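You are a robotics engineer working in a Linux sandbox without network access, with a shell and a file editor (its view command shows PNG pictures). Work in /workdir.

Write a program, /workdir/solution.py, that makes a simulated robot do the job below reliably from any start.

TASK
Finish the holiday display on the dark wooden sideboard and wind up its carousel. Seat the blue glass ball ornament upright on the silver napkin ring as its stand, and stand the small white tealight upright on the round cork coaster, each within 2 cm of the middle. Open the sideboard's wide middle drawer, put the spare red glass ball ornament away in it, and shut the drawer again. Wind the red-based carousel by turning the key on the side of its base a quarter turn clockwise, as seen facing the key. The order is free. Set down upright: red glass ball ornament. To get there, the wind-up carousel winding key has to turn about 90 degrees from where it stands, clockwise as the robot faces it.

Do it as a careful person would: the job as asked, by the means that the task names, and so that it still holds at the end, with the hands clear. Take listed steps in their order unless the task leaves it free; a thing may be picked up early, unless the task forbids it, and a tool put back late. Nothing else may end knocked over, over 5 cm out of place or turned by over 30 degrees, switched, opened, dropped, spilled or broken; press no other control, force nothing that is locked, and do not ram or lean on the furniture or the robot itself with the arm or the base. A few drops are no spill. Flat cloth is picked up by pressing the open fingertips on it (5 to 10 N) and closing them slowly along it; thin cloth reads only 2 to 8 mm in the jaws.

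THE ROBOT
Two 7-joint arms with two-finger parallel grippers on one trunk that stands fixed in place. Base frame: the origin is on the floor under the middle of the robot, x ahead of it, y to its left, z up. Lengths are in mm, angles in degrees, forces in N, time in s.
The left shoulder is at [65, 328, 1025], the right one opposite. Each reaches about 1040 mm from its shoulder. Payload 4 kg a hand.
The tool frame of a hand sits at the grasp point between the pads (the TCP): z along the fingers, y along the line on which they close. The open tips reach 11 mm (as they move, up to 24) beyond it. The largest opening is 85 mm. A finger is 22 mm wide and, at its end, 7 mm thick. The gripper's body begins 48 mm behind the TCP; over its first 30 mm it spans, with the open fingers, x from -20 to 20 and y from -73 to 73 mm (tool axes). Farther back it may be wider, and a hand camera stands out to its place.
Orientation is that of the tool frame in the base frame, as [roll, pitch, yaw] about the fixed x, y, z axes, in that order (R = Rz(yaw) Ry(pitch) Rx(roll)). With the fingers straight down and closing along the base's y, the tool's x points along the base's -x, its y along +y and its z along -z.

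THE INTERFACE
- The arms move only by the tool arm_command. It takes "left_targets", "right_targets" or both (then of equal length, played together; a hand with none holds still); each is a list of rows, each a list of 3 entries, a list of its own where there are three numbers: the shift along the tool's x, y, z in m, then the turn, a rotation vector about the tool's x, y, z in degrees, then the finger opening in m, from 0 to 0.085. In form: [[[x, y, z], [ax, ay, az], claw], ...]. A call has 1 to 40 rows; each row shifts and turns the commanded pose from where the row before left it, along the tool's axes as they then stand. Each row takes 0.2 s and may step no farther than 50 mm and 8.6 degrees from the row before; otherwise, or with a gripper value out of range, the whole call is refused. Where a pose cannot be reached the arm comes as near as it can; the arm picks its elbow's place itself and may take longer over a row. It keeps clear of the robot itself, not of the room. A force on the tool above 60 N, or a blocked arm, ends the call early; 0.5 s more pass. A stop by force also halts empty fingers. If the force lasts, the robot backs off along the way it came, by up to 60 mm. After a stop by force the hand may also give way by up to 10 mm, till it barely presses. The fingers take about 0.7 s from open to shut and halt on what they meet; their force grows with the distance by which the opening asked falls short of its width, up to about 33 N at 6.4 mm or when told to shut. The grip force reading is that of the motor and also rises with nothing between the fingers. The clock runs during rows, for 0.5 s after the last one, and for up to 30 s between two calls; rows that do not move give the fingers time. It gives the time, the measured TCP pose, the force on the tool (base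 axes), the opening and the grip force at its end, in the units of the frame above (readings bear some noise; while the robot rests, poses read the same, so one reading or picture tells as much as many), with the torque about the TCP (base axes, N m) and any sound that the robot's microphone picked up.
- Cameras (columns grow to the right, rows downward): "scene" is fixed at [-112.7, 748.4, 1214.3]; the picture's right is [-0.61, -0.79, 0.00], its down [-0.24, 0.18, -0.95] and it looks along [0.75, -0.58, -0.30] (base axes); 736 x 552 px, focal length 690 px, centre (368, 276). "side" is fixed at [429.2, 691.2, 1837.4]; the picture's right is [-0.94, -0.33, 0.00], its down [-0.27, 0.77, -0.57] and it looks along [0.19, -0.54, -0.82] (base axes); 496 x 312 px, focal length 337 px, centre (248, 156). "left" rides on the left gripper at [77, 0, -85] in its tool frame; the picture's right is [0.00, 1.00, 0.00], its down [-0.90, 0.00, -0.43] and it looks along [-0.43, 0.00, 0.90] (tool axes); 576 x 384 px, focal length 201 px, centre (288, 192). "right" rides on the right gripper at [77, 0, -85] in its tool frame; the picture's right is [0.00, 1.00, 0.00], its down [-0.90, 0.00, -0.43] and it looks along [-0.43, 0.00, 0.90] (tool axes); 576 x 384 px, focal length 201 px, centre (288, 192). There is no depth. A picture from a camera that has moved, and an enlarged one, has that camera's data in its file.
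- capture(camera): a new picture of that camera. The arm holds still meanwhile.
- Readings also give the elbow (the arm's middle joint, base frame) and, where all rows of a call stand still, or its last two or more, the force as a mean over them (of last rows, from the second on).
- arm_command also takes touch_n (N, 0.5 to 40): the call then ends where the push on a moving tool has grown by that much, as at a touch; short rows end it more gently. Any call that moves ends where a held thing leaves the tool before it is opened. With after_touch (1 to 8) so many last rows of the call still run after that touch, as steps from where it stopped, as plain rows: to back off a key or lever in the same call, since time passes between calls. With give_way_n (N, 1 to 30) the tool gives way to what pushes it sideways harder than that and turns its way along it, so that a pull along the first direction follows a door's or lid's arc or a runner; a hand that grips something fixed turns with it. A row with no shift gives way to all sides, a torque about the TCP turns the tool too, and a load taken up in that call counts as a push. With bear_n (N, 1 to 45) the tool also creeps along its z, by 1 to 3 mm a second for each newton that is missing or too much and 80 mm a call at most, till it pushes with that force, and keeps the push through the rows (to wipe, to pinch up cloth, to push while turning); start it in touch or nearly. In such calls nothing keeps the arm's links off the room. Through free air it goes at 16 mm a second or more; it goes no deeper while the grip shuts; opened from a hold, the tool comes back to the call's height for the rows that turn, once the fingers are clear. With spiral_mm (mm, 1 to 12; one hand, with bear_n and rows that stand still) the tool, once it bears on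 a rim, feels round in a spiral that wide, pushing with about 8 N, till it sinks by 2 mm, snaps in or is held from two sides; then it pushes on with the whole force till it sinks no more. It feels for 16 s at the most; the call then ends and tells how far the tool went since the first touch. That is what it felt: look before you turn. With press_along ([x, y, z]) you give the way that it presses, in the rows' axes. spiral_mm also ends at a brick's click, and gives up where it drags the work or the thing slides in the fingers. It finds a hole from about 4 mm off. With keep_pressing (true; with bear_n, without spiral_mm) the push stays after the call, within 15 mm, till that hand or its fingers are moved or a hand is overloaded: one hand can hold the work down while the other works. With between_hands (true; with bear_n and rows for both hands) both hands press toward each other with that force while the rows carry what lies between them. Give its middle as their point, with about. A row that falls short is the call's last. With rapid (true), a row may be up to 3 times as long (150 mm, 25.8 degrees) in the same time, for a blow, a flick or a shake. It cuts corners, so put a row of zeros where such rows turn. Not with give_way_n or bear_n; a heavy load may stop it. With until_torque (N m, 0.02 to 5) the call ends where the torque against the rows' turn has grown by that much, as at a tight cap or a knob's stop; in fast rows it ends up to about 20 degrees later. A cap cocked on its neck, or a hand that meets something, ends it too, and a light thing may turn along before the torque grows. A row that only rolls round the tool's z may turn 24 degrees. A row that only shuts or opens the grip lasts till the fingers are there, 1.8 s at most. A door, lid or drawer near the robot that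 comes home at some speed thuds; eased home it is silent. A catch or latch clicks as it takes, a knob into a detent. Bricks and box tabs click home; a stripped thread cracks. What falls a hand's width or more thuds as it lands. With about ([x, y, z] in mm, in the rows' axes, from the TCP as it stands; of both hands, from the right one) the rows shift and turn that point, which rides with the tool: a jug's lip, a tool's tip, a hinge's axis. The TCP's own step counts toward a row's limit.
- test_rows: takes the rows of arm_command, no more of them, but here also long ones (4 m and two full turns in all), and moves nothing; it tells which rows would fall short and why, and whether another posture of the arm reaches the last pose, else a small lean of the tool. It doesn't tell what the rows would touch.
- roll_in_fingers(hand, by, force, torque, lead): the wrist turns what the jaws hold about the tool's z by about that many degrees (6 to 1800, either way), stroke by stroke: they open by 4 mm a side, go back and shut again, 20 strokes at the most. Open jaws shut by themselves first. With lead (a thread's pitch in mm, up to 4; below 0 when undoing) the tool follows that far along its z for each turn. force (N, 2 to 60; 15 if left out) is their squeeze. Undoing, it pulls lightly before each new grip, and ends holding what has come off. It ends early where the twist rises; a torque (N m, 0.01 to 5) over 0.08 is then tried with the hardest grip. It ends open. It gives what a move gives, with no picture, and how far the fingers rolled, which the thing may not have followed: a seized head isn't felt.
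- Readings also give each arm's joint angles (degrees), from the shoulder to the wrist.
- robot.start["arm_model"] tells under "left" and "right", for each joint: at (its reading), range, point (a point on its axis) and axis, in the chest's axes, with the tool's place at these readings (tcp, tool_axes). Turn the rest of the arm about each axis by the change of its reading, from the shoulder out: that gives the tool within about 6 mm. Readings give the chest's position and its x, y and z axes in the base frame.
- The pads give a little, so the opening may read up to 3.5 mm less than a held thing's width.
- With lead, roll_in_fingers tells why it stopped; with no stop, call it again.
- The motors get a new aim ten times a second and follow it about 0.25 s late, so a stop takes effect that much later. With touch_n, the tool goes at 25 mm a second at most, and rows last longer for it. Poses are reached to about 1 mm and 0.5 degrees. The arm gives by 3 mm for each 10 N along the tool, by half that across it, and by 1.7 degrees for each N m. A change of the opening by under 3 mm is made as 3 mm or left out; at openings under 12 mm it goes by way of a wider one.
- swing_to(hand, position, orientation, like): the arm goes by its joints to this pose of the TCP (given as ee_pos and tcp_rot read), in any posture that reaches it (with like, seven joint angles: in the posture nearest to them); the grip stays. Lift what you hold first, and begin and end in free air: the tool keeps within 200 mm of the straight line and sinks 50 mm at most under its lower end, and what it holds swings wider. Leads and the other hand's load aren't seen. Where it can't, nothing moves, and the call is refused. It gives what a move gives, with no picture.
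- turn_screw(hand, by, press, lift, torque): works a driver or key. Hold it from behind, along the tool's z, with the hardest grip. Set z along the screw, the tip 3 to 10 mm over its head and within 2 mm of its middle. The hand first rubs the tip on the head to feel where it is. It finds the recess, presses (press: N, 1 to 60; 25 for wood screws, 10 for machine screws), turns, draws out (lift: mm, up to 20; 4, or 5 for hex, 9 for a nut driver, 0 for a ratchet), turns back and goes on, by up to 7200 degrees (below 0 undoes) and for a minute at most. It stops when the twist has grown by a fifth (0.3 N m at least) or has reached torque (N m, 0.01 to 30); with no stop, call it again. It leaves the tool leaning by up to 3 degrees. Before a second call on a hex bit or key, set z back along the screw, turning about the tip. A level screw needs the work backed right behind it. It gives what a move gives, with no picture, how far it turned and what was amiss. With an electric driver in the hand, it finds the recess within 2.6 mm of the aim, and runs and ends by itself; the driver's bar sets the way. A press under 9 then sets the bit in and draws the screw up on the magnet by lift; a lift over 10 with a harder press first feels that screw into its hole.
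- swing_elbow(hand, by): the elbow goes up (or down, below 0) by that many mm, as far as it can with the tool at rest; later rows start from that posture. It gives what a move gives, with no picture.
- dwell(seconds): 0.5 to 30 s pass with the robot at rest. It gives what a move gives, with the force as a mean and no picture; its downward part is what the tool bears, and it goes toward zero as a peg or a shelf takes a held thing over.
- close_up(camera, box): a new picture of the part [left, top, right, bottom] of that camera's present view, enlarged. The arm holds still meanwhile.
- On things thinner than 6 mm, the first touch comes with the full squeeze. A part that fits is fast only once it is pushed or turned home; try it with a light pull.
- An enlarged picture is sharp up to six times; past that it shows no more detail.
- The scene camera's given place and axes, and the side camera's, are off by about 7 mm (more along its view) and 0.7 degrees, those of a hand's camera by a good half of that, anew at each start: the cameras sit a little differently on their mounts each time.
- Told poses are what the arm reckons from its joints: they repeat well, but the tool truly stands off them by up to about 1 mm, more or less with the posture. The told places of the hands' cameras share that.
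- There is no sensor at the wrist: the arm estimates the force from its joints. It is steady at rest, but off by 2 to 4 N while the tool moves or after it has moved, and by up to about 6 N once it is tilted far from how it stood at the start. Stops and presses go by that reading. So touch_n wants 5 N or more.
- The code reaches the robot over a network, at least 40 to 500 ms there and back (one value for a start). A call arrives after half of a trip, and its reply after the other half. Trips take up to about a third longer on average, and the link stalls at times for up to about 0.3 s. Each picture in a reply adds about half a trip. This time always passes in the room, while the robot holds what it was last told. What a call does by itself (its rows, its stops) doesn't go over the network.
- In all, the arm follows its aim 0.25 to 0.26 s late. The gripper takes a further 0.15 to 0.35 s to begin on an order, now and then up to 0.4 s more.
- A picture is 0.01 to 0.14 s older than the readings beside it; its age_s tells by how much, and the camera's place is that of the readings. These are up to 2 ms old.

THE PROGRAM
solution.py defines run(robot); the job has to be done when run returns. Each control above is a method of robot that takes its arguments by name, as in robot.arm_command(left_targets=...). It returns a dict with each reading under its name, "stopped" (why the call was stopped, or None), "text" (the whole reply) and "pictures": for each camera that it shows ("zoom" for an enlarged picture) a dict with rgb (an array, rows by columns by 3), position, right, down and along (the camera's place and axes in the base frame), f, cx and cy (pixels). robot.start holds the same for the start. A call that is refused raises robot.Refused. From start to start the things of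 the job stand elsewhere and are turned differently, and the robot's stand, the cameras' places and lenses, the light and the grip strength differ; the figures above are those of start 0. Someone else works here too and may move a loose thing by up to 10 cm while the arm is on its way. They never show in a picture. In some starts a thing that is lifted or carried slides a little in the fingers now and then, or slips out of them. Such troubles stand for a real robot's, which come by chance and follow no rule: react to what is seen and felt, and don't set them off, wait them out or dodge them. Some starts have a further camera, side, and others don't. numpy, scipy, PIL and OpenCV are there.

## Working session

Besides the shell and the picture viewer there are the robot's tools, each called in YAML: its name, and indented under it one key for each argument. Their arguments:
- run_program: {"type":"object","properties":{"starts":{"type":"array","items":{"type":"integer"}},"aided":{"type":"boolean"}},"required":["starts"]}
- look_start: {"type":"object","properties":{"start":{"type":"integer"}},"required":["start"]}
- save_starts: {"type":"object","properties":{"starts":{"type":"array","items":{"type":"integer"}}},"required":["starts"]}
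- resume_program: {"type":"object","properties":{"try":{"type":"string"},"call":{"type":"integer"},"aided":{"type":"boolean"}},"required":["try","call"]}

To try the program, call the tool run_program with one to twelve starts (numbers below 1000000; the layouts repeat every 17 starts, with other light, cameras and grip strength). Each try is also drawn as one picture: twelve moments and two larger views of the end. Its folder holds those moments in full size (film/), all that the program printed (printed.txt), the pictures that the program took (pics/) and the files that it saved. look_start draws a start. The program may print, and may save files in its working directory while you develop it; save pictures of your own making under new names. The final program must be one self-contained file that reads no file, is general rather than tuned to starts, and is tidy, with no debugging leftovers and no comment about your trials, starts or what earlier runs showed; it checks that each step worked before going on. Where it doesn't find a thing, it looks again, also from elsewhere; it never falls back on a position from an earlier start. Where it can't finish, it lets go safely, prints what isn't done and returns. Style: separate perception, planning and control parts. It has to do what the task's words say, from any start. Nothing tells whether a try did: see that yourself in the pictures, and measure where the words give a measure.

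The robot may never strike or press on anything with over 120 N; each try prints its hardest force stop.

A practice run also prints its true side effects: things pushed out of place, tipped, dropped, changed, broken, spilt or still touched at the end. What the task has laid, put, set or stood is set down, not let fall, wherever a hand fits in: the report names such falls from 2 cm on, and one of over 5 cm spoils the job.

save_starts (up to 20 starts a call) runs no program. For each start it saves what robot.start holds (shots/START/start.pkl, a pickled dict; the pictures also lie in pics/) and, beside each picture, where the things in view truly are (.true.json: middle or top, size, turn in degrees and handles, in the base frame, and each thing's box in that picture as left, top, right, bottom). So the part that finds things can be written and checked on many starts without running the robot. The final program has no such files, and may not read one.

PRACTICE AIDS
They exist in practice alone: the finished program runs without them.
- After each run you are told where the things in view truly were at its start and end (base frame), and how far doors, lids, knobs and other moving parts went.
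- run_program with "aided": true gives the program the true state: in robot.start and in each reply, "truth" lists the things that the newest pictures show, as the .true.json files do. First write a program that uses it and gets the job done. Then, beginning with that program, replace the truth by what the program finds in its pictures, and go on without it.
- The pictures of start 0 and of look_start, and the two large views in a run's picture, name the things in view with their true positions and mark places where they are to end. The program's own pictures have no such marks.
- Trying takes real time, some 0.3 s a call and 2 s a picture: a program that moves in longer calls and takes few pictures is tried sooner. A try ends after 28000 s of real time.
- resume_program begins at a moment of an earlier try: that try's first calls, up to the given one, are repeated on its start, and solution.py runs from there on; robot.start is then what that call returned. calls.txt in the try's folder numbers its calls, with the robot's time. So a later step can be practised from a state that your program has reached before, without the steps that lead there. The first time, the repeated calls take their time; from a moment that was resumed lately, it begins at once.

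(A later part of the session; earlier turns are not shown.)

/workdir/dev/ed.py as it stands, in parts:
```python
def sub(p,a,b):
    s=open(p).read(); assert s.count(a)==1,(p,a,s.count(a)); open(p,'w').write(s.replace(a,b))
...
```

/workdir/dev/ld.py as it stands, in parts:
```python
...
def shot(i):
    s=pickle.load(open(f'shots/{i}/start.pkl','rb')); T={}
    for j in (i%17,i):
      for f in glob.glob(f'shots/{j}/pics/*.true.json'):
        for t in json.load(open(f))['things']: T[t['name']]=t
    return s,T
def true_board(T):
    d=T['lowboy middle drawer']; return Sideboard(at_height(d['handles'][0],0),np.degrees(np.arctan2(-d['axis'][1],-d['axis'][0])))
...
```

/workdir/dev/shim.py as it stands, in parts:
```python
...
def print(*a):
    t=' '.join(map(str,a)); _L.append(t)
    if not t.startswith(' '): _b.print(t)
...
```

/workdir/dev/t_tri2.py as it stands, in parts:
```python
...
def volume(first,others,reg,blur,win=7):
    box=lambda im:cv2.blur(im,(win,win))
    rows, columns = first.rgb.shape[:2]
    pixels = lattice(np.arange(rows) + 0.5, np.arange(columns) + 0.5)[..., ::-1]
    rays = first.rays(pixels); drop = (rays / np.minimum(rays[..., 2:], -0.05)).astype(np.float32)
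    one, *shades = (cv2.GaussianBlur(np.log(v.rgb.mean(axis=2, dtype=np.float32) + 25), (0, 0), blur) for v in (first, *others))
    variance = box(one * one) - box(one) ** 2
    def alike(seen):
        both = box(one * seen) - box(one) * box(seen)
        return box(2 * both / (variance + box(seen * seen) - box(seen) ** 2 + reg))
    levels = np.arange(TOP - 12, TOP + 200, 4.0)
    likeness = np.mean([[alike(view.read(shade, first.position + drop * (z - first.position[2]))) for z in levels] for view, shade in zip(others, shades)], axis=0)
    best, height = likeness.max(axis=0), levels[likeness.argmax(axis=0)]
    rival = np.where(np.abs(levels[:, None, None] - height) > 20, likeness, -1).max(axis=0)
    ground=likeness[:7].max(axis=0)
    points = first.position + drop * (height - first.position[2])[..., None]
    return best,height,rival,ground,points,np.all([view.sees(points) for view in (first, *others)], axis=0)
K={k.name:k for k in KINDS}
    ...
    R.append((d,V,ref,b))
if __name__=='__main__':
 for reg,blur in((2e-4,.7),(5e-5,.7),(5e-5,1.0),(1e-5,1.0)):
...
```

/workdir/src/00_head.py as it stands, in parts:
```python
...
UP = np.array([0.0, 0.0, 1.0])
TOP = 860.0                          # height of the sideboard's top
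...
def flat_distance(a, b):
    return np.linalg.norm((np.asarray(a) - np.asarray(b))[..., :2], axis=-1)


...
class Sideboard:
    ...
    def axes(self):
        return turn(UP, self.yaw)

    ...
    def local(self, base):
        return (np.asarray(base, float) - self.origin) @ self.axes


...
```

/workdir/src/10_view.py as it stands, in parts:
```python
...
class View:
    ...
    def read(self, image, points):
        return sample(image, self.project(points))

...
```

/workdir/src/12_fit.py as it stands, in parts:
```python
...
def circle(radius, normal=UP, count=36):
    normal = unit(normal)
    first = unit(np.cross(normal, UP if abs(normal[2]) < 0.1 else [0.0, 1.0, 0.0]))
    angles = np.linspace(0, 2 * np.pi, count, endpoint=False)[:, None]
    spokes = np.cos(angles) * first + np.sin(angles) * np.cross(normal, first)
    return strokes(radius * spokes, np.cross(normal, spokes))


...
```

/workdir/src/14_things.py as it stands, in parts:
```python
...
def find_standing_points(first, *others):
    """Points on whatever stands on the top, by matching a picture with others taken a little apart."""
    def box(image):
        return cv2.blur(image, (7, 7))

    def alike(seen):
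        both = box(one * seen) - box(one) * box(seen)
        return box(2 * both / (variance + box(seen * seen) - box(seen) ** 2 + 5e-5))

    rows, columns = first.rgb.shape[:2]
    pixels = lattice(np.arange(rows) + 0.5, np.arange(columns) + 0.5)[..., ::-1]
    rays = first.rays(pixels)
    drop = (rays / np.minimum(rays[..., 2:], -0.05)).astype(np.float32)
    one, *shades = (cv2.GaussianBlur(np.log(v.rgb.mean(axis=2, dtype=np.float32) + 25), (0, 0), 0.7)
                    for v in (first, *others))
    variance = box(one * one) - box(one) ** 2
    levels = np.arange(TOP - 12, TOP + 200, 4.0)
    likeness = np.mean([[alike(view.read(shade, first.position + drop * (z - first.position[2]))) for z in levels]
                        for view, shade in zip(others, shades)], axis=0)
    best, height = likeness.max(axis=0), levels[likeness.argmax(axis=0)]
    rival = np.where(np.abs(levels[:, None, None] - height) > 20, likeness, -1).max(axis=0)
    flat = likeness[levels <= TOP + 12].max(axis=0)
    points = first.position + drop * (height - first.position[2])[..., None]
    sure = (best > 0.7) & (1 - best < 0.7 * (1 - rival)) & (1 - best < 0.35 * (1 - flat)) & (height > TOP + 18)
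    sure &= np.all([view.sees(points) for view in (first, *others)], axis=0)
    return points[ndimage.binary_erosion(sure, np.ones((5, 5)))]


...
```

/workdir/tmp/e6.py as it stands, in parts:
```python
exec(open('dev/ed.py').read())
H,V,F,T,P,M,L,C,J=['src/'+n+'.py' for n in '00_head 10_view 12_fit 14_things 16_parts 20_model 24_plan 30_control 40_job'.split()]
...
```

View /workdir/tmp/a.png

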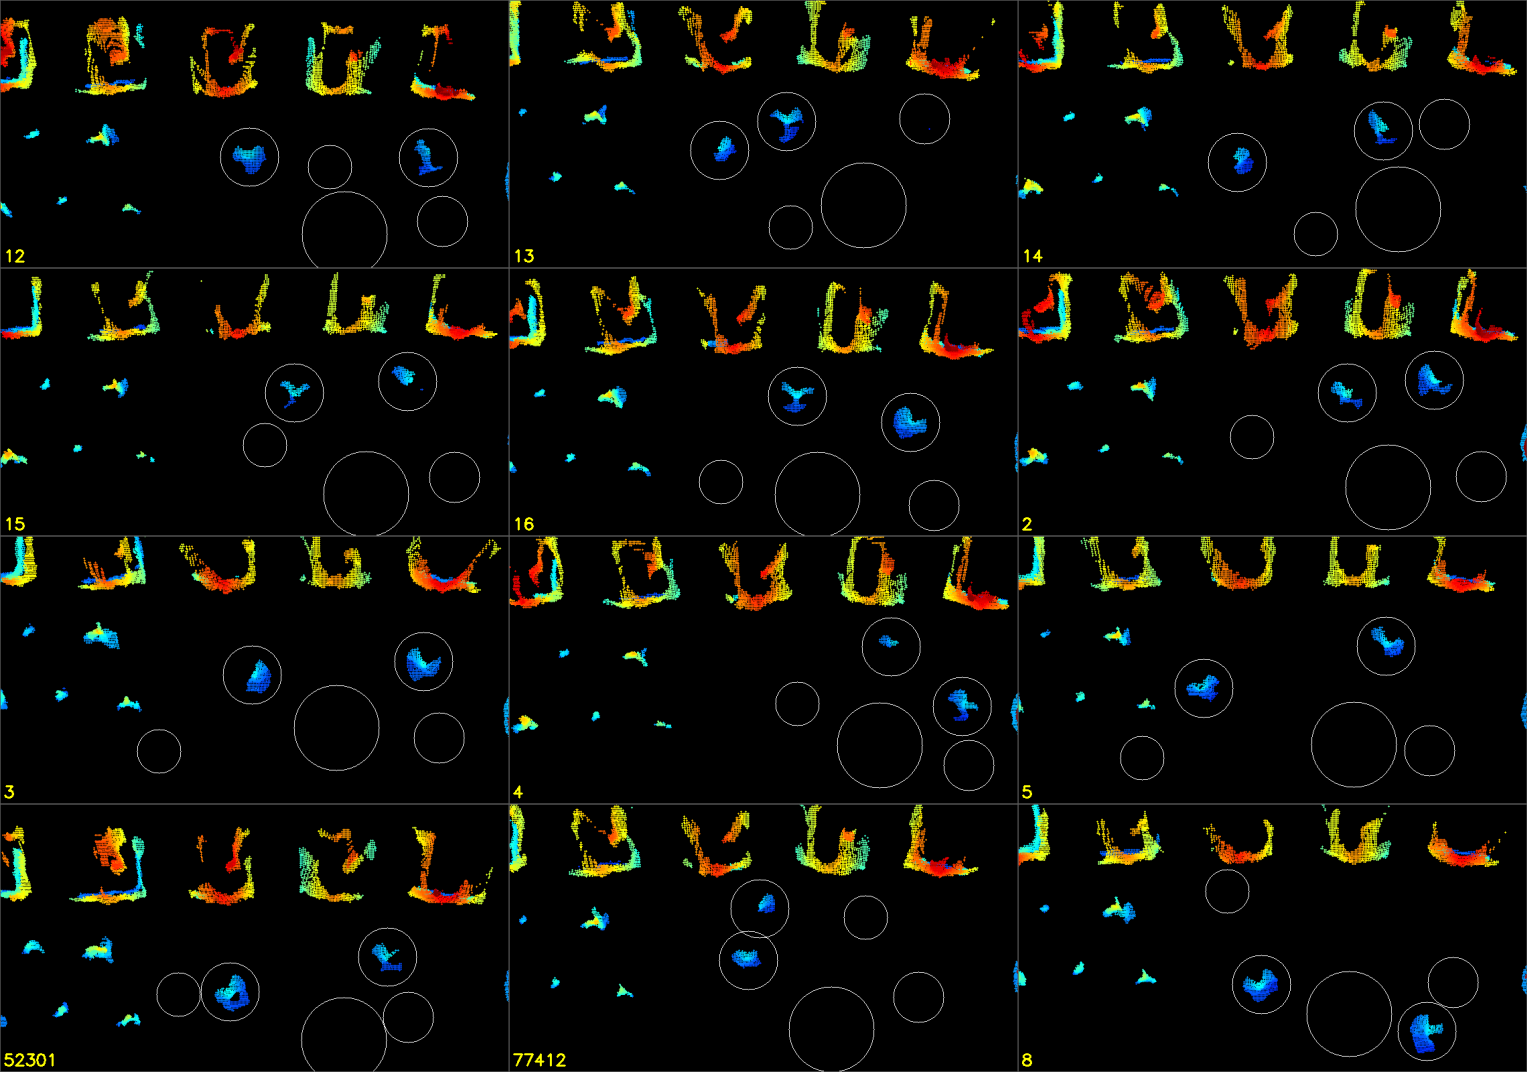

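```bash
cd /workdir && cat > dev/t_tri3.py <<'E'
exec(open('dev/t_tri2.py').read().split("if __name__")[0].replace("ground=likeness[:7].max(axis=0)","ground=(likeness[:5].max(axis=0),likeness[:7].max(axis=0))"))
import re
TREES={77412:[(855,435,90),(960,480,110)],52301:[(904,-177,90),(1011,-219,110)],3:[(836,514,90),(942,560,110)],4:[(755,377,90),(860,422,110)],5:[(833,414,90),(938,460,110)],8:[(776,464,90),(881,510,110)],12:[(773,414,90),(878,460,110)],13:[(755,491,90),(860,537,110)],14:[(755,435,90),(860,481,110)],15:[(805,390,90),(910,436,110)],16:[(787,414,90),(893,460,110)],2:[(855,377,90),(960,423,110)]}
print(shot(8)[1]['village fir tree'])
def cols(points):
    tops = np.unique(np.round(points / 8), axis=0) * 8
    columns = (tops[:, None] - np.arange(0, 200, 8)[:, None] * UP).reshape(-1, 3)
    return np.unique(columns[columns[:, 2] >= TOP], axis=0)
def miss(C,s,b):
    t=KDTree(C); out=[]
    for x,y,h in TREES[s]:
        P=np.concatenate([circle(0.27*h*(1-z/h)/0.88,UP,16)[:,0]+[x,y,TOP+z] for z in np.arange(0.12*h,h,8)])
        P=P[(P-[x,y,0])@b.axes[:,1]<1]; out.append(t.query(P)[0].max())
    return int(max(out))
for reg,blur,win in((5e-5,.7,7),(5e-5,.7,5)):
  vols=[volume(V[0],V[1:],reg,blur,win) for d,V,ref,b in R]
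  for th,ra,gi,gr,er in((.8,.5,0,1,5),(.7,.7,1,.35,5),(.7,.7,1,.5,5),(.7,.7,0,.35,5),(.7,.7,0,.5,5),(.7,.7,0,.35,3),(.7,.7,0,.5,3),(.7,.7,1,.5,3),(.8,.6,0,1,5),(.8,.6,0,1,3)):
    cov=[];bad=[]
    for (d,V,ref,b),(best,height,rival,ground,points,vis) in zip(R,vols):
        sure=(best>th)&(1-best<ra*(1-rival))&(1-best<gr*(1-ground[gi]))&(height>TOP+18)&vis
        pts=points[ndimage.binary_erosion(sure,np.ones((er,er)))]; l=b.local(pts)
        front=np.percentile(l[(l[:,0]>235)&(l[:,1]>130)&(l[:,1]<210)&(l[:,2]>TOP+70)][:,0],10)
        cov.append(miss(cols(pts),int(d.split('start')[1]),b))
        f=l[(l[:,0]>10)&(l[:,0]<front-22)&(l[:,1]<65)&(l[:,1]>-400)]
        for k,p in ref['places'].items(): f=f[flat_distance(f,b.local(p))>K[k].radius+14]
        bad.append(len(f))
    print(win,th,ra,gi,gr,er,'miss',cov,sum(cov),'bad',bad)
E
python3 dev/t_tri3.py
```

```text
{'name': 'village fir tree', 'centre': [776.0, 464.0, 905.0], 'size': [54.0, 54.0, 90.0], 'yaw': 180.0, 'tilt': 0, 'foot_top_z': [860.0, 950.0], 'box': [348, 279, 375, 329]}
7 0.8 0.5 0 1 5 miss [21, 27, 24, 23, 27, 26, 20, 28, 25, 17, 23, 18] 279 bad [0, 0, 0, 0, 0, 0, 0, 0, 0, 0, 0, 0]
7 0.7 0.7 1 0.35 5 miss [21, 24, 22, 22, 22, 26, 20, 29, 24, 25, 21, 19] 275 bad [0, 0, 0, 0, 0, 0, 0, 0, 0, 0, 0, 0]
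7 0.7 0.7 1 0.5 5 miss [18, 24, 19, 22, 20, 23, 19, 22, 17, 20, 16, 17] 237 bad [0, 0, 0, 0, 0, 0, 0, 0, 0, 5, 0, 0]
7 0.7 0.7 0 0.35 5 miss [21, 24, 22, 22, 22, 26, 19, 28, 17, 20, 21, 17] 259 bad [0, 0, 0, 0, 0, 0, 0, 0, 0, 4, 0, 0]
7 0.7 0.7 0 0.5 5 miss [16, 24, 19, 21, 16, 20, 17, 22, 17, 17, 16, 13] 218 bad [0, 9, 0, 0, 0, 0, 0, 0, 0, 9, 0, 0]
7 0.7 0.7 0 0.35 3 miss [16, 19, 19, 21, 16, 23, 18, 20, 16, 17, 16, 17] 218 bad [2, 4, 0, 0, 0, 0, 0, 0, 0, 18, 0, 0]
7 0.7 0.7 0 0.5 3 miss [16, 19, 19, 16, 14, 20, 11, 17, 13, 10, 16, 11] 182 bad [9, 26, 0, 0, 0, 0, 0, 0, 0, 21, 1, 0]
7 0.7 0.7 1 0.5 3 miss [16, 19, 19, 21, 16, 20, 12, 17, 15, 12, 16, 13] 196 bad [0, 11, 0, 0, 0, 0, 0, 0, 0, 19, 0, 0]
7 0.8 0.6 0 1 5 miss [21, 24, 24, 23, 19, 26, 20, 28, 16, 12, 16, 14] 243 bad [0, 0, 0, 0, 0, 0, 0, 0, 0, 0, 0, 0]
7 0.8 0.6 0 1 3 miss [14, 19, 19, 16, 19, 20, 17, 27, 14, 12, 13, 14] 204 bad [5, 1, 0, 0, 0, 0, 0, 0, 0, 8, 0, 0]
5 0.8 0.5 0 1 5 miss [25, 27, 22, 20, 27, 26, 19, 27, 24, 17, 23, 16] 273 bad [0, 0, 0, 0, 0, 0, 0, 0, 0, 0, 0, 0]
5 0.7 0.7 1 0.35 5 miss [22, 24, 27, 22, 27, 23, 20, 27, 17, 17, 23, 17] 266 bad [0, 0, 0, 0, 0, 0, 0, 0, 0, 0, 0, 0]
5 0.7 0.7 1 0.5 5 miss [21, 24, 22, 21, 20, 23, 18, 27, 17, 17, 19, 14] 243 bad [0, 0, 0, 0, 0, 0, 0, 0, 0, 3, 0, 0]
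5 0.7 0.7 0 0.35 5 miss [21, 24, 22, 22, 27, 23, 20, 27, 17, 17, 23, 17] 260 bad [0, 0, 0, 0, 0, 0, 0, 0, 0, 1, 0, 0]
5 0.7 0.7 0 0.5 5 miss [21, 24, 22, 20, 19, 22, 17, 25, 17, 12, 19, 14] 232 bad [0, 0, 0, 0, 0, 0, 0, 0, 0, 6, 0, 0]
5 0.7 0.7 0 0.35 3 miss [16, 19, 19, 21, 19, 20, 13, 22, 17, 12, 16, 13] 207 bad [0, 5, 0, 0, 0, 0, 0, 0, 0, 16, 0, 0]
5 0.7 0.7 0 0.5 3 miss [16, 19, 19, 16, 16, 20, 12, 17, 14, 10, 16, 11] 186 bad [3, 8, 0, 0, 0, 0, 0, 0, 0, 17, 2, 0]
5 0.7 0.7 1 0.5 3 miss [16, 19, 19, 21, 19, 20, 12, 17, 16, 10, 16, 13] 198 bad [0, 7, 0, 0, 0, 0, 0, 0, 0, 17, 1, 0]
5 0.8 0.6 0 1 5 miss [21, 27, 19, 20, 23, 22, 17, 25, 24, 16, 23, 14] 251 bad [0, 1, 0, 0, 0, 0, 0, 0, 0, 0, 0, 0]
5 0.8 0.6 0 1 3 miss [14, 19, 19, 20, 14, 20, 12, 17, 16, 10, 15, 14] 190 bad [2, 2, 1, 0, 0, 0, 0, 0, 0, 4, 0, 0]
```

```bash
cd /workdir && cat > dev/t_tri4.py <<'E'
exec(open('dev/t_tri3.py').read().split("for reg,blur,win in")[0])
old=[]
for d in sorted(glob.glob('runs/01[2-6]_*')):
    s=int(d.split('start')[1]); k={t%17:t for t in TREES}.get(s%17)
    if k is None: continue
    S=pickle.load(open(d+'/log.pkl','rb')); b=true_board(shot(s%17)[1])
    if 'clutter' in S: old.append(miss(S['clutter'],k,b))
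print('old two-view',old,np.mean(old)*12)
for win,th,ra,gi,gr,er in((5,.8,.6,0,1,3),(7,.7,.7,1,.5,3),(5,.8,.7,1,.5,3),(5,.75,.6,1,1,3)):
    vols=[volume(V[0],V[1:],5e-5,.7,win) for d,V,ref,b in R]; print('==',win,th,ra,gi,gr,er); cov=[]
    for (d,V,ref,b),(best,height,rival,ground,points,vis) in zip(R,vols):
        sure=(best>th)&(1-best<ra*(1-rival))&(1-best<gr*(1-ground[gi]))&(height>TOP+18)&vis
        pts=points[ndimage.binary_erosion(sure,np.ones((er,er)))]; l=b.local(pts)
        front=np.percentile(l[(l[:,0]>235)&(l[:,1]>130)&(l[:,1]<210)&(l[:,2]>TOP+70)][:,0],10)
        f=l[(l[:,0]>10)&(l[:,0]<front-22)&(l[:,1]<65)&(l[:,1]>-400)]; cov.append(miss(cols(pts),int(d.split('start')[1]),b))
        for k,p in ref['places'].items(): f=f[flat_distance(f,b.local(p))>K[k].radius+14]
        if len(f): print(d,round(front),np.unique(((f-[0,0,TOP])/8).round().astype(int)*8,axis=0).tolist())
    print(cov,sum(cov))
E
python3 dev/t_tri4.py
```

```text
{'name': 'village fir tree', 'centre': [776.0, 464.0, 905.0], 'size': [54.0, 54.0, 90.0], 'yaw': 180.0, 'tilt': 0, 'foot_top_z': [860.0, 950.0], 'box': [348, 279, 375, 329]}
old two-view [15, 22, 19, 28, 13, 17, 20, 19, 17, 19, 18, 20, 25, 17, 20, 18, 20, 17, 24, 17, 20, 19, 17, 25, 22, 21, 17, 19, 20, 17, 16, 16, 20, 17, 17, 20, 24, 24, 20, 28] 235.20000000000002
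== 5 0.8 0.6 0 1 3
runs/021_start12 264 [[8, 56, 24], [8, 56, 32]]
runs/021_start13 301 [[280, -368, 96], [280, -360, 96]]
runs/021_start14 298 [[16, -104, 24]]
runs/021_start52301 257 [[232, -24, 48], [232, -16, 48]]
[14, 19, 19, 20, 14, 20, 12, 17, 16, 10, 15, 14] 190
== 7 0.7 0.7 1 0.5 3
runs/021_start13 299 [[272, -312, 136], [272, 0, 32], [272, 8, 32], [280, -360, 96], [280, 0, 32], [280, 8, 32]]
runs/021_start52301 257 [[224, -24, 48], [224, -16, 48], [232, -24, 48], [232, -16, 48]]
[16, 19, 19, 21, 16, 20, 12, 17, 15, 12, 16, 13] 196
== 5 0.8 0.7 1 0.5 3
runs/021_start13 301 [[280, -368, 96], [280, -360, 96]]
runs/021_start52301 257 [[232, -24, 48], [232, -16, 48]]
[16, 19, 19, 21, 19, 20, 12, 19, 17, 10, 16, 14] 202
== 5 0.75 0.6 1 1 3
runs/021_start12 264 [[8, 56, 24], [8, 56, 32]]
runs/021_start13 301 [[272, 0, 32], [272, 8, 32], [280, -368, 96], [280, -320, 136], [280, 0, 32]]
runs/021_start14 298 [[16, -104, 24]]
runs/021_start52301 257 [[224, -32, 48], [224, -24, 48], [224, -16, 48], [232, -24, 48], [232, -16, 48]]
[14, 19, 19, 16, 14, 20, 12, 17, 16, 10, 13, 9] 179
```

```bash
cd /workdir && python3 - <<'E'
exec(open('dev/ed.py').read())
sub('src/14_things.py',"cv2.blur(image, (7, 7))","cv2.blur(image, (5, 5))")
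sub('src/14_things.py',"(best > 0.7) & (1 - best < 0.7 * (1 - rival)) & (1 - best < 0.35 * (1 - flat))","(best > 0.8) & (1 - best < 0.7 * (1 - rival)) & (1 - best < 0.5 * (1 - flat))")
sub('src/14_things.py',"binary_erosion(sure, np.ones((5, 5)))","binary_erosion(sure, np.ones((3, 3)))")
E
dev/build.sh dev/shim.py; cat dev/sumlog.py; cat dev/ends.py; python3 -c "
for s in (77412,52301,2011,2008,2009,2005,2013,2014): print(s,s%17)"
```

```text
1764 lines
import sys,re,glob
for d in sorted(glob.glob(f'runs/{sys.argv[1]}_*'),key=lambda d:int(d.split('start')[1])):
    L=open(d+'/log.txt').read().split('\n'); out=[]
    for name in('red ornament','blue ornament','tealight'):
        seq=[]
        for i,l in enumerate(L):
            if 'sight '+name in l:
                m=re.search(r'tilt ([\d.]+)',l); c=re.match(r'\s+cap (\d+)',L[i+1]); s=float(re.search(r' s(-?[\d.]+)',l).group(1))
                seq.append((f"{float(m.group(1)):.0f}" if m else '')+(f"/{c.group(1)}" if c else '')+(f'(s{s})' if s<0.5 else '') or '.')
        out.append(name[:3]+' '+' '.join(seq))
    print(d[5:],' | '.join(out))
exec(open('dev/ld.py').read())
cols=[]
for d in sorted(glob.glob(f'runs/{sys.argv[1]}_*')):
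    s=int(d.split('start')[1]); T=shot(s%17)[1]; b=true_board(T)
    fs=sorted(glob.glob(d+'/pics/*zoom*.png'),key=lambda f:int(os.path.basename(f).split('_')[0]))
    def aim(f,z):
        c=json.load(open(f[:-4]+'.json')); c['rgb']=np.zeros((384,576,3),np.uint8); v=View(c); r=v.rays([288,192]); p=v.position+r*(z-v.position[2])/r[2]; return b.local(p),192/v.scale(p)
    red=[f for f in fs if (lambda p,r:-170<p[0]<-30 and 60<abs(p[1])<190 and r<80)(*aim(f,752.5))]
    def near(n,z,rad): return [f for f in fs if (lambda p,r:flat_distance(p,b.local(T[n]['centre']))<25 and abs(r-rad)<8)(*aim(f,z))]
    ims=[]
    for g in (near(NAMES[RING],911.5,70),near('coaster',866,100),red):
        im=cv2.resize(cv2.imread(g[-1])[32:352,128:448],(200,200),interpolation=cv2.INTER_AREA) if g else np.zeros((200,200,3),np.uint8); ims.append(im)
    cv2.putText(ims[0],str(s),(3,18),0,.6,(0,255,255),2); cols.append(np.hstack(ims))
while len(cols)%3: cols.append(cols[0]*0)
cv2.imwrite('tmp/a.png',np.vstack([np.hstack(cols[i:i+3]) for i in range(0,len(cols),3)]))
77412 11
52301 9
2011 5
2008 2
2009 3
2005 16
2013 7
2014 8
```

run_program:
  starts: [77412,52301,2011,2014,2015,2017,2019,2020]
  aided: true

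```text
start 77412: the program ran to its end; ended at 347 s after 180 calls; force stops 0; side effects: none; picture: runs/022_start77412/film.png
truly, at the start (base frame, mm): lowboy middle drawer middle [902.0, 275.0, 749.0], slid to 0.0 (shut 0.0, open 320.0); blue glass ornament middle [979.0, 231.0, 892.0], turned 79.0 degrees; sterling napkin ring middle [844.0, -8.0, 874.0], turned -26.0 degrees; tealight middle [963.0, 72.0, 868.0], turned -147.0 degrees; coaster middle [796.0, 123.0, 863.0], turned 71.0 degrees; red glass ornament middle [900.0, 248.0, 892.0], turned 179.0 degrees; wind-up carousel winding key middle [768.0, -233.0, 892.0], turned to 0.1 degrees (shut 0.0, open 360.0)
truly, at the end (base frame, mm): lowboy middle drawer middle [902.0, 275.0, 749.0], slid to 0.1 (shut 0.0, open 320.0); blue glass ornament middle [845.0, -8.0, 915.0], turned 68.0 degrees; sterling napkin ring middle [845.0, -8.0, 874.0], turned -26.0 degrees; tealight middle [795.0, 123.0, 874.0], turned -147.0 degrees; coaster middle [796.0, 123.0, 863.0], turned 71.0 degrees; red glass ornament middle [912.0, 143.0, 755.0], turned 149.0 degrees; wind-up carousel winding key middle [768.0, -216.0, 879.0], turned to 90.9 degrees (shut 0.0, open 360.0)
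truly, parts that move: lowboy middle drawer slides from 0 (shut) to 320 (open) mm: 0 at the start, 0 to 239.7 on the way, 0.1 at the end; wind-up carousel winding key turns from 0 (shut) to 360 (open) degrees: 0.1 at the start, 0.1 to 90.9 on the way, 90.9 at the end; lowboy upper right drawer slides from 0 (shut) to 320 (open) mm: 0 at the start, 0 to 0 on the way, 0 at the end; wind-up carousel platform turns from 0 (shut) to 360 (open) degrees: -0 at the start, -0 to 215.9 on the way, 215.9 at the end; lowboy lower right drawer slides from 0 (shut) to 320 (open) mm: 0 at the start, 0 to 0 on the way, 0 at the end
The job is done.

start 52301: the program ran to its end; ended at 403 s after 182 calls; force stops 0; side effects: none; picture: runs/022_start52301/film.png
truly, at the start (base frame, mm): lowboy middle drawer middle [867.0, -337.0, 749.0], slid to 0.0 (shut 0.0, open 320.0); blue glass ornament middle [692.0, -515.0, 892.0], turned -174.0 degrees; sterling napkin ring middle [607.0, -474.0, 874.0], turned -69.0 degrees; tealight middle [870.0, -255.0, 868.0], turned -160.0 degrees; coaster middle [651.0, -382.0, 863.0], turned 135.0 degrees; red glass ornament middle [822.0, -313.0, 892.0], turned 153.0 degrees; wind-up carousel winding key middle [414.0, -602.0, 892.0], turned to 0.1 degrees (shut 0.0, open 360.0); wind-up carousel platform middle [495.0, -665.0, 997.0], turned to -0.0 degrees (shut 0.0, open 360.0); wind-up carousel middle [495.0, -665.0, 887.0], turned -135.0 degrees
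truly, at the end (base frame, mm): lowboy middle drawer middle [867.0, -337.0, 749.0], slid to 0.0 (shut 0.0, open 320.0); blue glass ornament middle [607.0, -473.0, 915.0], turned -174.0 degrees; sterling napkin ring middle [607.0, -474.0, 874.0], turned -69.0 degrees; tealight middle [650.0, -382.0, 874.0], turned 150.0 degrees; coaster middle [651.0, -382.0, 863.0], turned 135.0 degrees; red glass ornament middle [968.0, -238.0, 755.0], turned 143.0 degrees; wind-up carousel winding key middle [424.0, -592.0, 879.0], turned to 86.6 degrees (shut 0.0, open 360.0); wind-up carousel platform middle [496.0, -664.0, 997.0], turned to 218.9 degrees (shut 0.0, open 360.0)
truly, parts that move: lowboy middle drawer slides from 0 (shut) to 320 (open) mm: 0 at the start, 0 to 241.2 on the way, 0 at the end; wind-up carousel winding key turns from 0 (shut) to 360 (open) degrees: 0.1 at the start, 0.1 to 86.6 on the way, 86.6 at the end; wind-up carousel platform turns from 0 (shut) to 360 (open) degrees: -0 at the start, -0 to 218.9 on the way, 218.9 at the end; lowboy upper right drawer slides from 0 (shut) to 320 (open) mm: 0 at the start, 0 to 0 on the way, 0 at the end; lowboy lower right drawer slides from 0 (shut) to 320 (open) mm: 0 at the start, 0 to 0 on the way, 0 at the end; lowboy upper left drawer slides from 0 (shut) to 320 (open) mm: 0 at the start, 0 to 0 on the way, 0 at the end
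The job is done.

start 2011: the program ran to its end; ended at 330 s after 179 calls; force stops 0; side effects: none; picture: runs/022_start2011/film.png
truly, at the start (base frame, mm): lowboy middle drawer middle [852.0, 275.0, 749.0], slid to 0.0 (shut 0.0, open 320.0); blue glass ornament middle [919.0, 55.0, 892.0], turned 33.0 degrees; sterling napkin ring middle [762.0, -9.0, 874.0], turned 103.0 degrees; tealight middle [751.0, 420.0, 868.0], turned -107.0 degrees; coaster middle [771.0, 104.0, 863.0], turned -45.0 degrees; red glass ornament middle [856.0, 329.0, 892.0], turned 88.0 degrees; wind-up carousel winding key middle [718.0, -233.0, 892.0], turned to 0.1 degrees (shut 0.0, open 360.0); wind-up carousel platform middle [820.0, -220.0, 997.0], turned to -0.0 degrees (shut 0.0, open 360.0); wind-up carousel middle [820.0, -220.0, 887.0], turned -90.0 degrees
truly, at the end (base frame, mm): lowboy middle drawer middle [852.0, 275.0, 749.0], slid to 0.0 (shut 0.0, open 320.0); blue glass ornament middle [764.0, -9.0, 915.0], turned 32.0 degrees; sterling napkin ring middle [764.0, -9.0, 874.0], turned 103.0 degrees; tealight middle [772.0, 102.0, 874.0], turned -110.0 degrees; coaster middle [771.0, 104.0, 863.0], turned -45.0 degrees; red glass ornament middle [863.0, 415.0, 755.0], turned 78.0 degrees; wind-up carousel winding key middle [718.0, -218.0, 879.0], turned to 88.9 degrees (shut 0.0, open 360.0)
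truly, parts that move: lowboy middle drawer slides from 0 (shut) to 320 (open) mm: 0 at the start, 0 to 239.5 on the way, 0 at the end; wind-up carousel winding key turns from 0 (shut) to 360 (open) degrees: 0.1 at the start, 0.1 to 88.9 on the way, 88.9 at the end; wind-up carousel platform turns from 0 (shut) to 360 (open) degrees: -0 at the start, -0 to 208.9 on the way, 208.9 at the end; lowboy upper right drawer slides from 0 (shut) to 320 (open) mm: 0 at the start, 0 to 0 on the way, 0 at the end; lowboy lower right drawer slides from 0 (shut) to 320 (open) mm: 0 at the start, 0 to 0 on the way, 0 at the end; lowboy upper left drawer slides from 0 (shut) to 320 (open) mm: 0 at the start, 0 to 0 on the way, 0 at the end; lowboy lower left drawer slides from 0 (shut) to 320 (open) mm: 0 at the start, 0 to 0 on the way, 0 at the end
The job is done.

start 2014: the program ran to its end; ended at 372 s after 182 calls; force stops 0; side effects: none; picture: runs/022_start2014/film.png
truly, at the start (base frame, mm): lowboy middle drawer middle [802.0, 325.0, 749.0], slid to 0.0 (shut 0.0, open 320.0); blue glass ornament middle [695.0, 43.0, 892.0], turned 8.0 degrees; sterling napkin ring middle [767.0, 4.0, 874.0], turned -81.0 degrees; tealight middle [902.0, 341.0, 868.0], turned 41.0 degrees; coaster middle [720.0, 160.0, 863.0], turned -154.0 degrees; red glass ornament middle [764.0, 292.0, 892.0], turned -76.0 degrees; wind-up carousel winding key middle [668.0, -183.0, 892.0], turned to 0.1 degrees (shut 0.0, open 360.0); wind-up carousel platform middle [770.0, -170.0, 997.0], turned to -0.0 degrees (shut 0.0, open 360.0)
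truly, at the end (base frame, mm): lowboy middle drawer middle [802.0, 325.0, 749.0], slid to 0.0 (shut 0.0, open 320.0); blue glass ornament middle [767.0, 4.0, 915.0], turned 9.0 degrees; sterling napkin ring middle [767.0, 4.0, 874.0], turned -81.0 degrees; tealight middle [720.0, 161.0, 874.0], turned 41.0 degrees; coaster middle [720.0, 160.0, 863.0], turned -154.0 degrees; red glass ornament middle [801.0, 185.0, 755.0], turned -95.0 degrees; wind-up carousel winding key middle [668.0, -168.0, 879.0], turned to 88.6 degrees (shut 0.0, open 360.0)
truly, parts that move: lowboy middle drawer slides from 0 (shut) to 320 (open) mm: 0 at the start, 0 to 235.3 on the way, 0 at the end; wind-up carousel winding key turns from 0 (shut) to 360 (open) degrees: 0.1 at the start, 0.1 to 88.6 on the way, 88.6 at the end; wind-up carousel platform turns from 0 (shut) to 360 (open) degrees: -0 at the start, -0 to 230.8 on the way, 230.8 at the end; lowboy upper right drawer slides from 0 (shut) to 320 (open) mm: 0 at the start, 0 to 0 on the way, 0 at the end; lowboy lower right drawer slides from 0 (shut) to 320 (open) mm: 0 at the start, 0 to 0 on the way, 0 at the end
The job is done.

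start 2015: the program ran to its end; ended at 343 s after 184 calls; force stops 0; side effects: none; picture: runs/022_start2015/film.png
truly, at the start (base frame, mm): lowboy middle drawer middle [867.0, -337.0, 749.0], slid to 0.0 (shut 0.0, open 320.0); blue glass ornament middle [692.0, -515.0, 892.0], turned -174.0 degrees; sterling napkin ring middle [607.0, -474.0, 874.0], turned -69.0 degrees; tealight middle [870.0, -255.0, 868.0], turned -160.0 degrees; coaster middle [651.0, -382.0, 863.0], turned 135.0 degrees; red glass ornament middle [822.0, -313.0, 892.0], turned 153.0 degrees; wind-up carousel winding key middle [414.0, -602.0, 892.0], turned to 0.1 degrees (shut 0.0, open 360.0); wind-up carousel platform middle [495.0, -665.0, 997.0], turned to -0.0 degrees (shut 0.0, open 360.0); wind-up carousel middle [495.0, -665.0, 887.0], turned -135.0 degrees; village chapel middle [719.0, -674.0, 984.0], turned -145.0 degrees; lowboy upper right drawer middle [560.0, -647.0, 750.0], slid to 0.0 (shut 0.0, open 320.0); village boathouse middle [598.0, -800.0, 914.0], turned -136.0 degrees
truly, at the end (base frame, mm): lowboy middle drawer middle [867.0, -337.0, 749.0], slid to 0.0 (shut 0.0, open 320.0); blue glass ornament middle [608.0, -474.0, 915.0], turned -174.0 degrees; sterling napkin ring middle [608.0, -474.0, 874.0], turned -69.0 degrees; tealight middle [651.0, -381.0, 874.0], turned 150.0 degrees; coaster middle [651.0, -382.0, 863.0], turned 135.0 degrees; red glass ornament middle [973.0, -246.0, 755.0], turned 133.0 degrees; wind-up carousel winding key middle [424.0, -592.0, 879.0], turned to 86.2 degrees (shut 0.0, open 360.0); wind-up carousel platform middle [495.0, -665.0, 997.0], turned to 209.1 degrees (shut 0.0, open 360.0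)
truly, parts that move: lowboy middle drawer slides from 0 (shut) to 320 (open) mm: 0 at the start, 0 to 242.2 on the way, 0 at the end; wind-up carousel winding key turns from 0 (shut) to 360 (open) degrees: 0.1 at the start, 0.1 to 86.2 on the way, 86.2 at the end; wind-up carousel platform turns from 0 (shut) to 360 (open) degrees: -0 at the start, -0 to 209.1 on the way, 209.1 at the end; lowboy upper right drawer slides from 0 (shut) to 320 (open) mm: 0 at the start, 0 to 0 on the way, 0 at the end; lowboy lower right drawer slides from 0 (shut) to 320 (open) mm: 0 at the start, 0 to 0 on the way, 0 at the end; lowboy upper left drawer slides from 0 (shut) to 320 (open) mm: 0 at the start, 0 to 0 on the way, 0 at the end; dining room window sash slides from 0 (shut) to 400 (open) mm: 0 at the start, 0 to 0 on the way, 0 at the end
The job is done.

start 2017: the program ran to its end; ended at 393 s after 182 calls; force stops 0; side effects: none; picture: runs/022_start2017/film.png
truly, at the start (base frame, mm): lowboy middle drawer middle [902.0, 275.0, 749.0], slid to 0.0 (shut 0.0, open 320.0); blue glass ornament middle [979.0, 231.0, 892.0], turned 79.0 degrees; sterling napkin ring middle [844.0, -8.0, 874.0], turned -26.0 degrees; tealight middle [963.0, 72.0, 868.0], turned -147.0 degrees; coaster middle [796.0, 123.0, 863.0], turned 71.0 degrees; red glass ornament middle [900.0, 248.0, 892.0], turned 179.0 degrees; wind-up carousel winding key middle [768.0, -233.0, 892.0], turned to 0.1 degrees (shut 0.0, open 360.0)
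truly, at the end (base frame, mm): lowboy middle drawer middle [902.0, 275.0, 749.0], slid to 0.0 (shut 0.0, open 320.0); blue glass ornament middle [846.0, -8.0, 915.0], turned 69.0 degrees; sterling napkin ring middle [846.0, -8.0, 874.0], turned -26.0 degrees; tealight middle [796.0, 123.0, 874.0], turned -147.0 degrees; coaster middle [796.0, 123.0, 863.0], turned 71.0 degrees; red glass ornament middle [902.0, 135.0, 755.0], turned 149.0 degrees; wind-up carousel winding key middle [768.0, -218.0, 879.0], turned to 87.6 degrees (shut 0.0, open 360.0)
truly, parts that move: lowboy middle drawer slides from 0 (shut) to 320 (open) mm: 0 at the start, 0 to 239.7 on the way, 0 at the end; wind-up carousel winding key turns from 0 (shut) to 360 (open) degrees: 0.1 at the start, 0.1 to 87.6 on the way, 87.6 at the end; wind-up carousel platform turns from 0 (shut) to 360 (open) degrees: -0 at the start, -0 to 214.8 on the way, 214.8 at the end; lowboy upper right drawer slides from 0 (shut) to 320 (open) mm: 0 at the start, 0 to 0 on the way, 0 at the end; lowboy lower right drawer slides from 0 (shut) to 320 (open) mm: 0 at the start, 0 to 0 on the way, 0 at the end
The job is done.

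start 2019: the program ran to its end; ended at 451 s after 229 calls; force stops 0; side effects: none; picture: runs/022_start2019/film.png
truly, at the start (base frame, mm): lowboy middle drawer middle [802.0, 325.0, 749.0], slid to 0.0 (shut 0.0, open 320.0); blue glass ornament middle [853.0, 246.0, 892.0], turned 115.0 degrees; sterling napkin ring middle [859.0, 40.0, 874.0], turned -171.0 degrees; tealight middle [694.0, 237.0, 868.0], turned 51.0 degrees; coaster middle [730.0, 128.0, 863.0], turned -20.0 degrees; red glass ornament middle [808.0, 345.0, 892.0], turned 20.0 degrees; wind-up carousel winding key middle [668.0, -183.0, 892.0], turned to 0.1 degrees (shut 0.0, open 360.0); wind-up carousel platform middle [770.0, -170.0, 997.0], turned to -0.0 degrees (shut 0.0, open 360.0)
truly, at the end (base frame, mm): lowboy middle drawer middle [802.0, 325.0, 749.0], slid to 0.0 (shut 0.0, open 320.0); blue glass ornament middle [859.0, 40.0, 915.0], turned 115.0 degrees; sterling napkin ring middle [859.0, 40.0, 874.0], turned -171.0 degrees; tealight middle [729.0, 128.0, 874.0], turned 32.0 degrees; coaster middle [730.0, 128.0, 863.0], turned -20.0 degrees; red glass ornament middle [805.0, 465.0, 755.0], turned 24.0 degrees; wind-up carousel winding key middle [668.0, -169.0, 879.0], turned to 90.1 degrees (shut 0.0, open 360.0)
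truly, parts that move: lowboy middle drawer slides from 0 (shut) to 320 (open) mm: 0 at the start, 0 to 238.2 on the way, 0 at the end; wind-up carousel winding key turns from 0 (shut) to 360 (open) degrees: 0.1 at the start, 0.1 to 90.1 on the way, 90.1 at the end; wind-up carousel platform turns from 0 (shut) to 360 (open) degrees: -0 at the start, -0 to 205.6 on the way, 205.6 at the end; lowboy upper right drawer slides from 0 (shut) to 320 (open) mm: 0 at the start, 0 to 0 on the way, 0 at the end; lowboy lower right drawer slides from 0 (shut) to 320 (open) mm: 0 at the start, 0 to 0 on the way, 0 at the end; lowboy upper left drawer slides from 0 (shut) to 320 (open) mm: 0 at the start, 0 to 0 on the way, 0 at the end; lowboy lower left drawer slides from 0 (shut) to 320 (open) mm: 0 at the start, 0 to 0 on the way, 0 at the end
While trying to put the red ornament into the drawer: the red ornament is no longer where it was seen.
The job is done.

start 2020: the program ran to its end; ended at 304 s after 183 calls; force stops 0; side effects: none; picture: runs/022_start2020/film.png
truly, at the start (base frame, mm): lowboy middle drawer middle [802.0, 325.0, 749.0], slid to 0.0 (shut 0.0, open 320.0); blue glass ornament middle [838.0, 110.0, 892.0], turned 64.0 degrees; sterling napkin ring middle [847.0, 19.0, 874.0], turned 100.0 degrees; tealight middle [682.0, 211.0, 868.0], turned -42.0 degrees; coaster middle [720.0, 87.0, 863.0], turned 67.0 degrees; red glass ornament middle [790.0, 329.0, 892.0], turned -2.0 degrees; wind-up carousel winding key middle [668.0, -183.0, 892.0], turned to 0.1 degrees (shut 0.0, open 360.0); wind-up carousel platform middle [770.0, -170.0, 997.0], turned to -0.0 degrees (shut 0.0, open 360.0); wind-up carousel middle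 [770.0, -170.0, 887.0], turned -90.0 degrees
truly, at the end (base frame, mm): lowboy middle drawer middle [802.0, 325.0, 749.0], slid to 0.0 (shut 0.0, open 320.0); blue glass ornament middle [847.0, 19.0, 915.0], turned 84.0 degrees; sterling napkin ring middle [847.0, 19.0, 874.0], turned 100.0 degrees; tealight middle [720.0, 87.0, 874.0], turned -62.0 degrees; coaster middle [720.0, 87.0, 863.0], turned 67.0 degrees; red glass ornament middle [787.0, 463.0, 755.0], turned 8.0 degrees; wind-up carousel winding key middle [668.0, -166.0, 879.0], turned to 89.0 degrees (shut 0.0, open 360.0)
truly, parts that move: lowboy middle drawer slides from 0 (shut) to 320 (open) mm: 0 at the start, 0 to 235.1 on the way, 0 at the end; wind-up carousel winding key turns from 0 (shut) to 360 (open) degrees: 0.1 at the start, 0.1 to 89 on the way, 89 at the end; wind-up carousel platform turns from 0 (shut) to 360 (open) degrees: -0 at the start, -0 to 258.4 on the way, 258.4 at the end; lowboy upper right drawer slides from 0 (shut) to 320 (open) mm: 0 at the start, 0 to 0 on the way, 0 at the end; lowboy lower right drawer slides from 0 (shut) to 320 (open) mm: 0 at the start, 0 to 0 on the way, 0 at the end; lowboy upper left drawer slides from 0 (shut) to 320 (open) mm: 0 at the start, 0 to 0 on the way, 0 at the end
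The job is done.
```

```bash
cd /workdir; python3 dev/sumlog.py 022; for d in runs/022_*; do echo $d $(grep "PLAN transfers" $d/log.txt | cut -c17-28) $(grep " key " $d/log.txt | sed 's/.*\] a\(.*\) (.*, \(.*\))/\1:\2/'); done; grep -n -B8 -A12 "no longer" runs/022_start2019/log.txt | cut -c1-170
```

```text
022_start2011 red 0/4 0(s0.18) 0(s0.15) 0(s0.05) 0/1 0/2 0/2 0/3 0/2 1/1 0/1 | blu 0/1 0/2 0/0 0/2 0/2 0/2 0/3 0/2 1/3 1/2 1/3 1/2 | tea 0 0 0 0 0 0 0 1 0 0 0 0
022_start2014 red 0/2 0(s0.17) 0(s0.18) 0(s0.12) 0/2 0/2 0/2 0/2 0/2 1/3 0/2 | blu 0/3 0/1 0/1 0/1 0/1 0/2 0/1 0/2 1/2 1/3 1/2 1/2 | tea 0 0 0 0 0 0 0 0 0 0 0 0
022_start2015 red 0/2 0(s0.16) 0(s0.18) 0(s0.12) 0/3 0/2 0/3 0/3 0/4 0/3 0/2 | blu 0/4 0/1 0/4 0/4 0/2 0/2 0/2 0/2 1/2 2/3 2/3 2/3 | tea 0 0 0 0 0 0 0 1 0 0 0 0
022_start2017 red 0/3 0(s0.16) 0(s0.08) 0(s0.08) 0/2 0/2 0/2 0/3 0/0 2/3 0/1 | blu 0/2 0/2 0/0 0/1 0/3 0/3 0/3 0/6 1/1 1/2 1/0 1/0 | tea 0 0 0 0 0 0 0 0 0 0 0 0
022_start2019 red 0/3 0(s0.15) 0(s0.17) 0(s0.09) 0/1 37(s0.12) 37(s0.17) 37(s0.19) 37(s0.08) 37(s0.11) 37/38 37/38 37/37 37/38 37/40 2/1 0/1 0/2 0/2 0/2 0/1 1/3 0/2 | blu 0/1 0/1 0/1 0/2 0/1 0/1 0/3 0/3 0/2 0/1 1/2 1/4 1/2 | tea 0 0 0 0 0 0 0 0 0 0 0 0 0
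022_start2020 red 0/3 0(s0.16) 0(s0.15) 0(s0.1) 0/1 0/3 0/1 0/2 0/2 0/0 0/1 | blu 0/1 0/4 0/2 0/4 0/3 0/2 0/3 0/3 2/2 2/3 2/2 2/2 | tea 0 0 0 0 0 0 0 1 0 0 0 0
022_start52301 red 0/1 0(s0.1) 0(s0.13) 0(s0.18) 0/1 0/4 0/3 0/2 0/2 1/0 0/1 | blu 0/4 0/1 0/4 0/5 0/3 0/2 0/3 0/4 0/2 1/2 1/3 1/3 | tea 0 0(s0.49) 0 0 0 0 0 1 0 0 0 0
022_start77412 red 0/2 0(s0.16) 0(s0.19) 0(s0.11) 0/2 0/2 0/3 0/3 0/3 1/2 0/2 | blu 0/3 0/1 0/1 0/3 0/1 0/1 0/1 0/2 1/1 1/2 1/1 1/1 | tea 0 0 0 0 0 0 0 0 0 0 0 0
runs/022_start2011 [('l', 10.4) [('l', 3.3), [('l', 1.8), -1.3 s0.61:0.1 78.7 s0.62:79.0 87.0 s0.56:87.0 92.3 s0.57:88.9 90.0 s0.63:88.9
runs/022_start2014 [('l', 3.6), [('l', 8.8), [('l', 0.5), 2.4 s0.61:0.1 79.1 s0.63:79.2 92.0 s0.60:88.6 89.9 s0.62:88.6
runs/022_start2015 [('r', 4.6), [('r', 3.8), [('r', 0.4), -1.3 s0.56:0.1 73.3 s0.55:71.3 90.5 s0.40:86.1 87.7 s0.61:86.2
runs/022_start2017 [('l', 4.0), [('l', 5.7), [('l', 3.8), -3.5 s0.52:0.1 68.6 s0.64:70.8 86.3 s0.67:87.6 87.3 s0.67:87.6
runs/022_start2019 [('l', 3.7), [('l', 1.4), [('r', 0.9), [('l', 3.4), -3.1 s0.57:0.1 66.8 s0.40:74.1 87.8 s0.53:90.1 88.8 s0.65:90.1
runs/022_start2020 [('l', 4.9), [('r', 0.6), [('l', 2.9), -0.6 s0.56:0.1 74.7 s0.60:74.7 86.8 s0.54:86.3 94.4 s0.53:88.9 91.2 s0.63:89.0
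runs/022_start52301 [('r', 4.2), [('r', 3.7), [('r', 0.4), -3.4 s0.52:0.1 69.3 s0.51:70.2 88.8 s0.41:86.6 88.2 s0.62:86.6
runs/022_start77412 [('l', 4.4), [('l', 5.7), [('l', 2.7), -2.0 s0.54:0.1 72.6 s0.62:73.9 84.7 s0.61:83.4 95.5 s0.54:90.9 94.3 s0.57:90.9
63-   #26 sight napkin ring [858.4  41.  888. ] s0.63 err[-0.6  1. ] tilt 0 foot 860.0
64-   #27 sight tealight [695.2 238.2 875. ] s0.61 err[1.2 1.2] tilt 0 foot 860.0
65- PLAN transfers [('l', 3.7), ('l', 3.7), ('l', 3.8), ('l', 3.9)] [ 55.1 -33.1 -76.6] [ 40.5 -50.  -76.6]
66-  140 r swing dq 1 p[ 399.1 -379.3 1249.7] q[-14 -15   1  89  -7  77  14] F[1.1 0.3 0.6] g85.2/0.2  
67-  144 l swing dq 3 p[808.8 345.1 967.3] q[  1  46  26  68 -62  53  76] F[-0.8 -0.3 -0.5] g85.2/0.1  
68-  145 l arm_c rows 1  p[808.6 345.5 967.6] q[  1  46  26  68 -62  53  76] F[-0.6 -0.4 -0.5] g77.2/0.1  
69-   #28 sight red ornament [809.3 349.7 889.5] s0.12 err[ 12.3 -58.3] tilt 37 foot 844.0
70-  148 l arm_c rows 2  p[808.5 346.  988.4] q[  1  45  27  66 -60  55  74] F[-1.1 -0.6 -0.9] g77.2/0.2  
71:While trying to put the red ornament into the drawer: the red ornament is no longer where it was seen.
72-  152 l swing dq 1 p[ 399.4  459.9 1250. ] q[-36 -11   0  86 -17  80  35] F[ 0.5  0.9 -0.5] g77.2/0.1  
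73-  153 l arm_c rows 1  p[ 400.1  460.2 1249.9] q[-36 -11   0  86 -17  80  35] F[ 1.4 -0.4 -0.2] g85.2/0.1  
74-  158 r swing dq 3 p[ 540.4  128.  1173.7] q[ 36  15  -2  95 -49  18  30] F[ 0.1 -1.6  0.6] g85.2/0.1  
75-  162 r swing dq 2 p[273.2 256.5 860.5] q[ 87  44  -2 101 -95 -41  50] F[ 0.6 -1.1  1.3] g85.2/0.1  
76-  164 r swing dq 1 p[274.3 256.3 779.7] q[ 89  54   1 101 -85 -40  35] F[1.3 0.  0.8] g85.2/0.1  
77-   #29 pull [394.9 324.7 755.5] s0.78 ([[397.0, 325.0, 754.0]], 238.2)
78-  167 r swing dq 2 p[273.7 256.3 860.1] q[ 87  45  -2 100 -96 -41  50] F[0.9 0.4 1.3] g85.2/0.1  
79-  171 r swing dq 1 p[ 542.9  126.4 1173.7] q[ 36  15  -1  95 -52  18  33] F[-0.4 -0.7  1.5] g85.2/0.0  
80-  175 r swing dq 2 p[ 400.1 -380.7 1250.3] q[-13 -15   2  89  -7  77  15] F[2.  0.9 1.5] g85.2/0.2  
81-  178 l swing dq 8 p[ 426.6  328.8 1021.5] q[ -8   2  -8 111   0  55   1] F[-0.4 -0.3 -0.2] g85.2/0.0  
82-   #30 bare 120
83-   #31 sight red ornament [547.6 261.3 752.5] s0.17 err[-249.4 -146.7] tilt 37 foot 844.0
```

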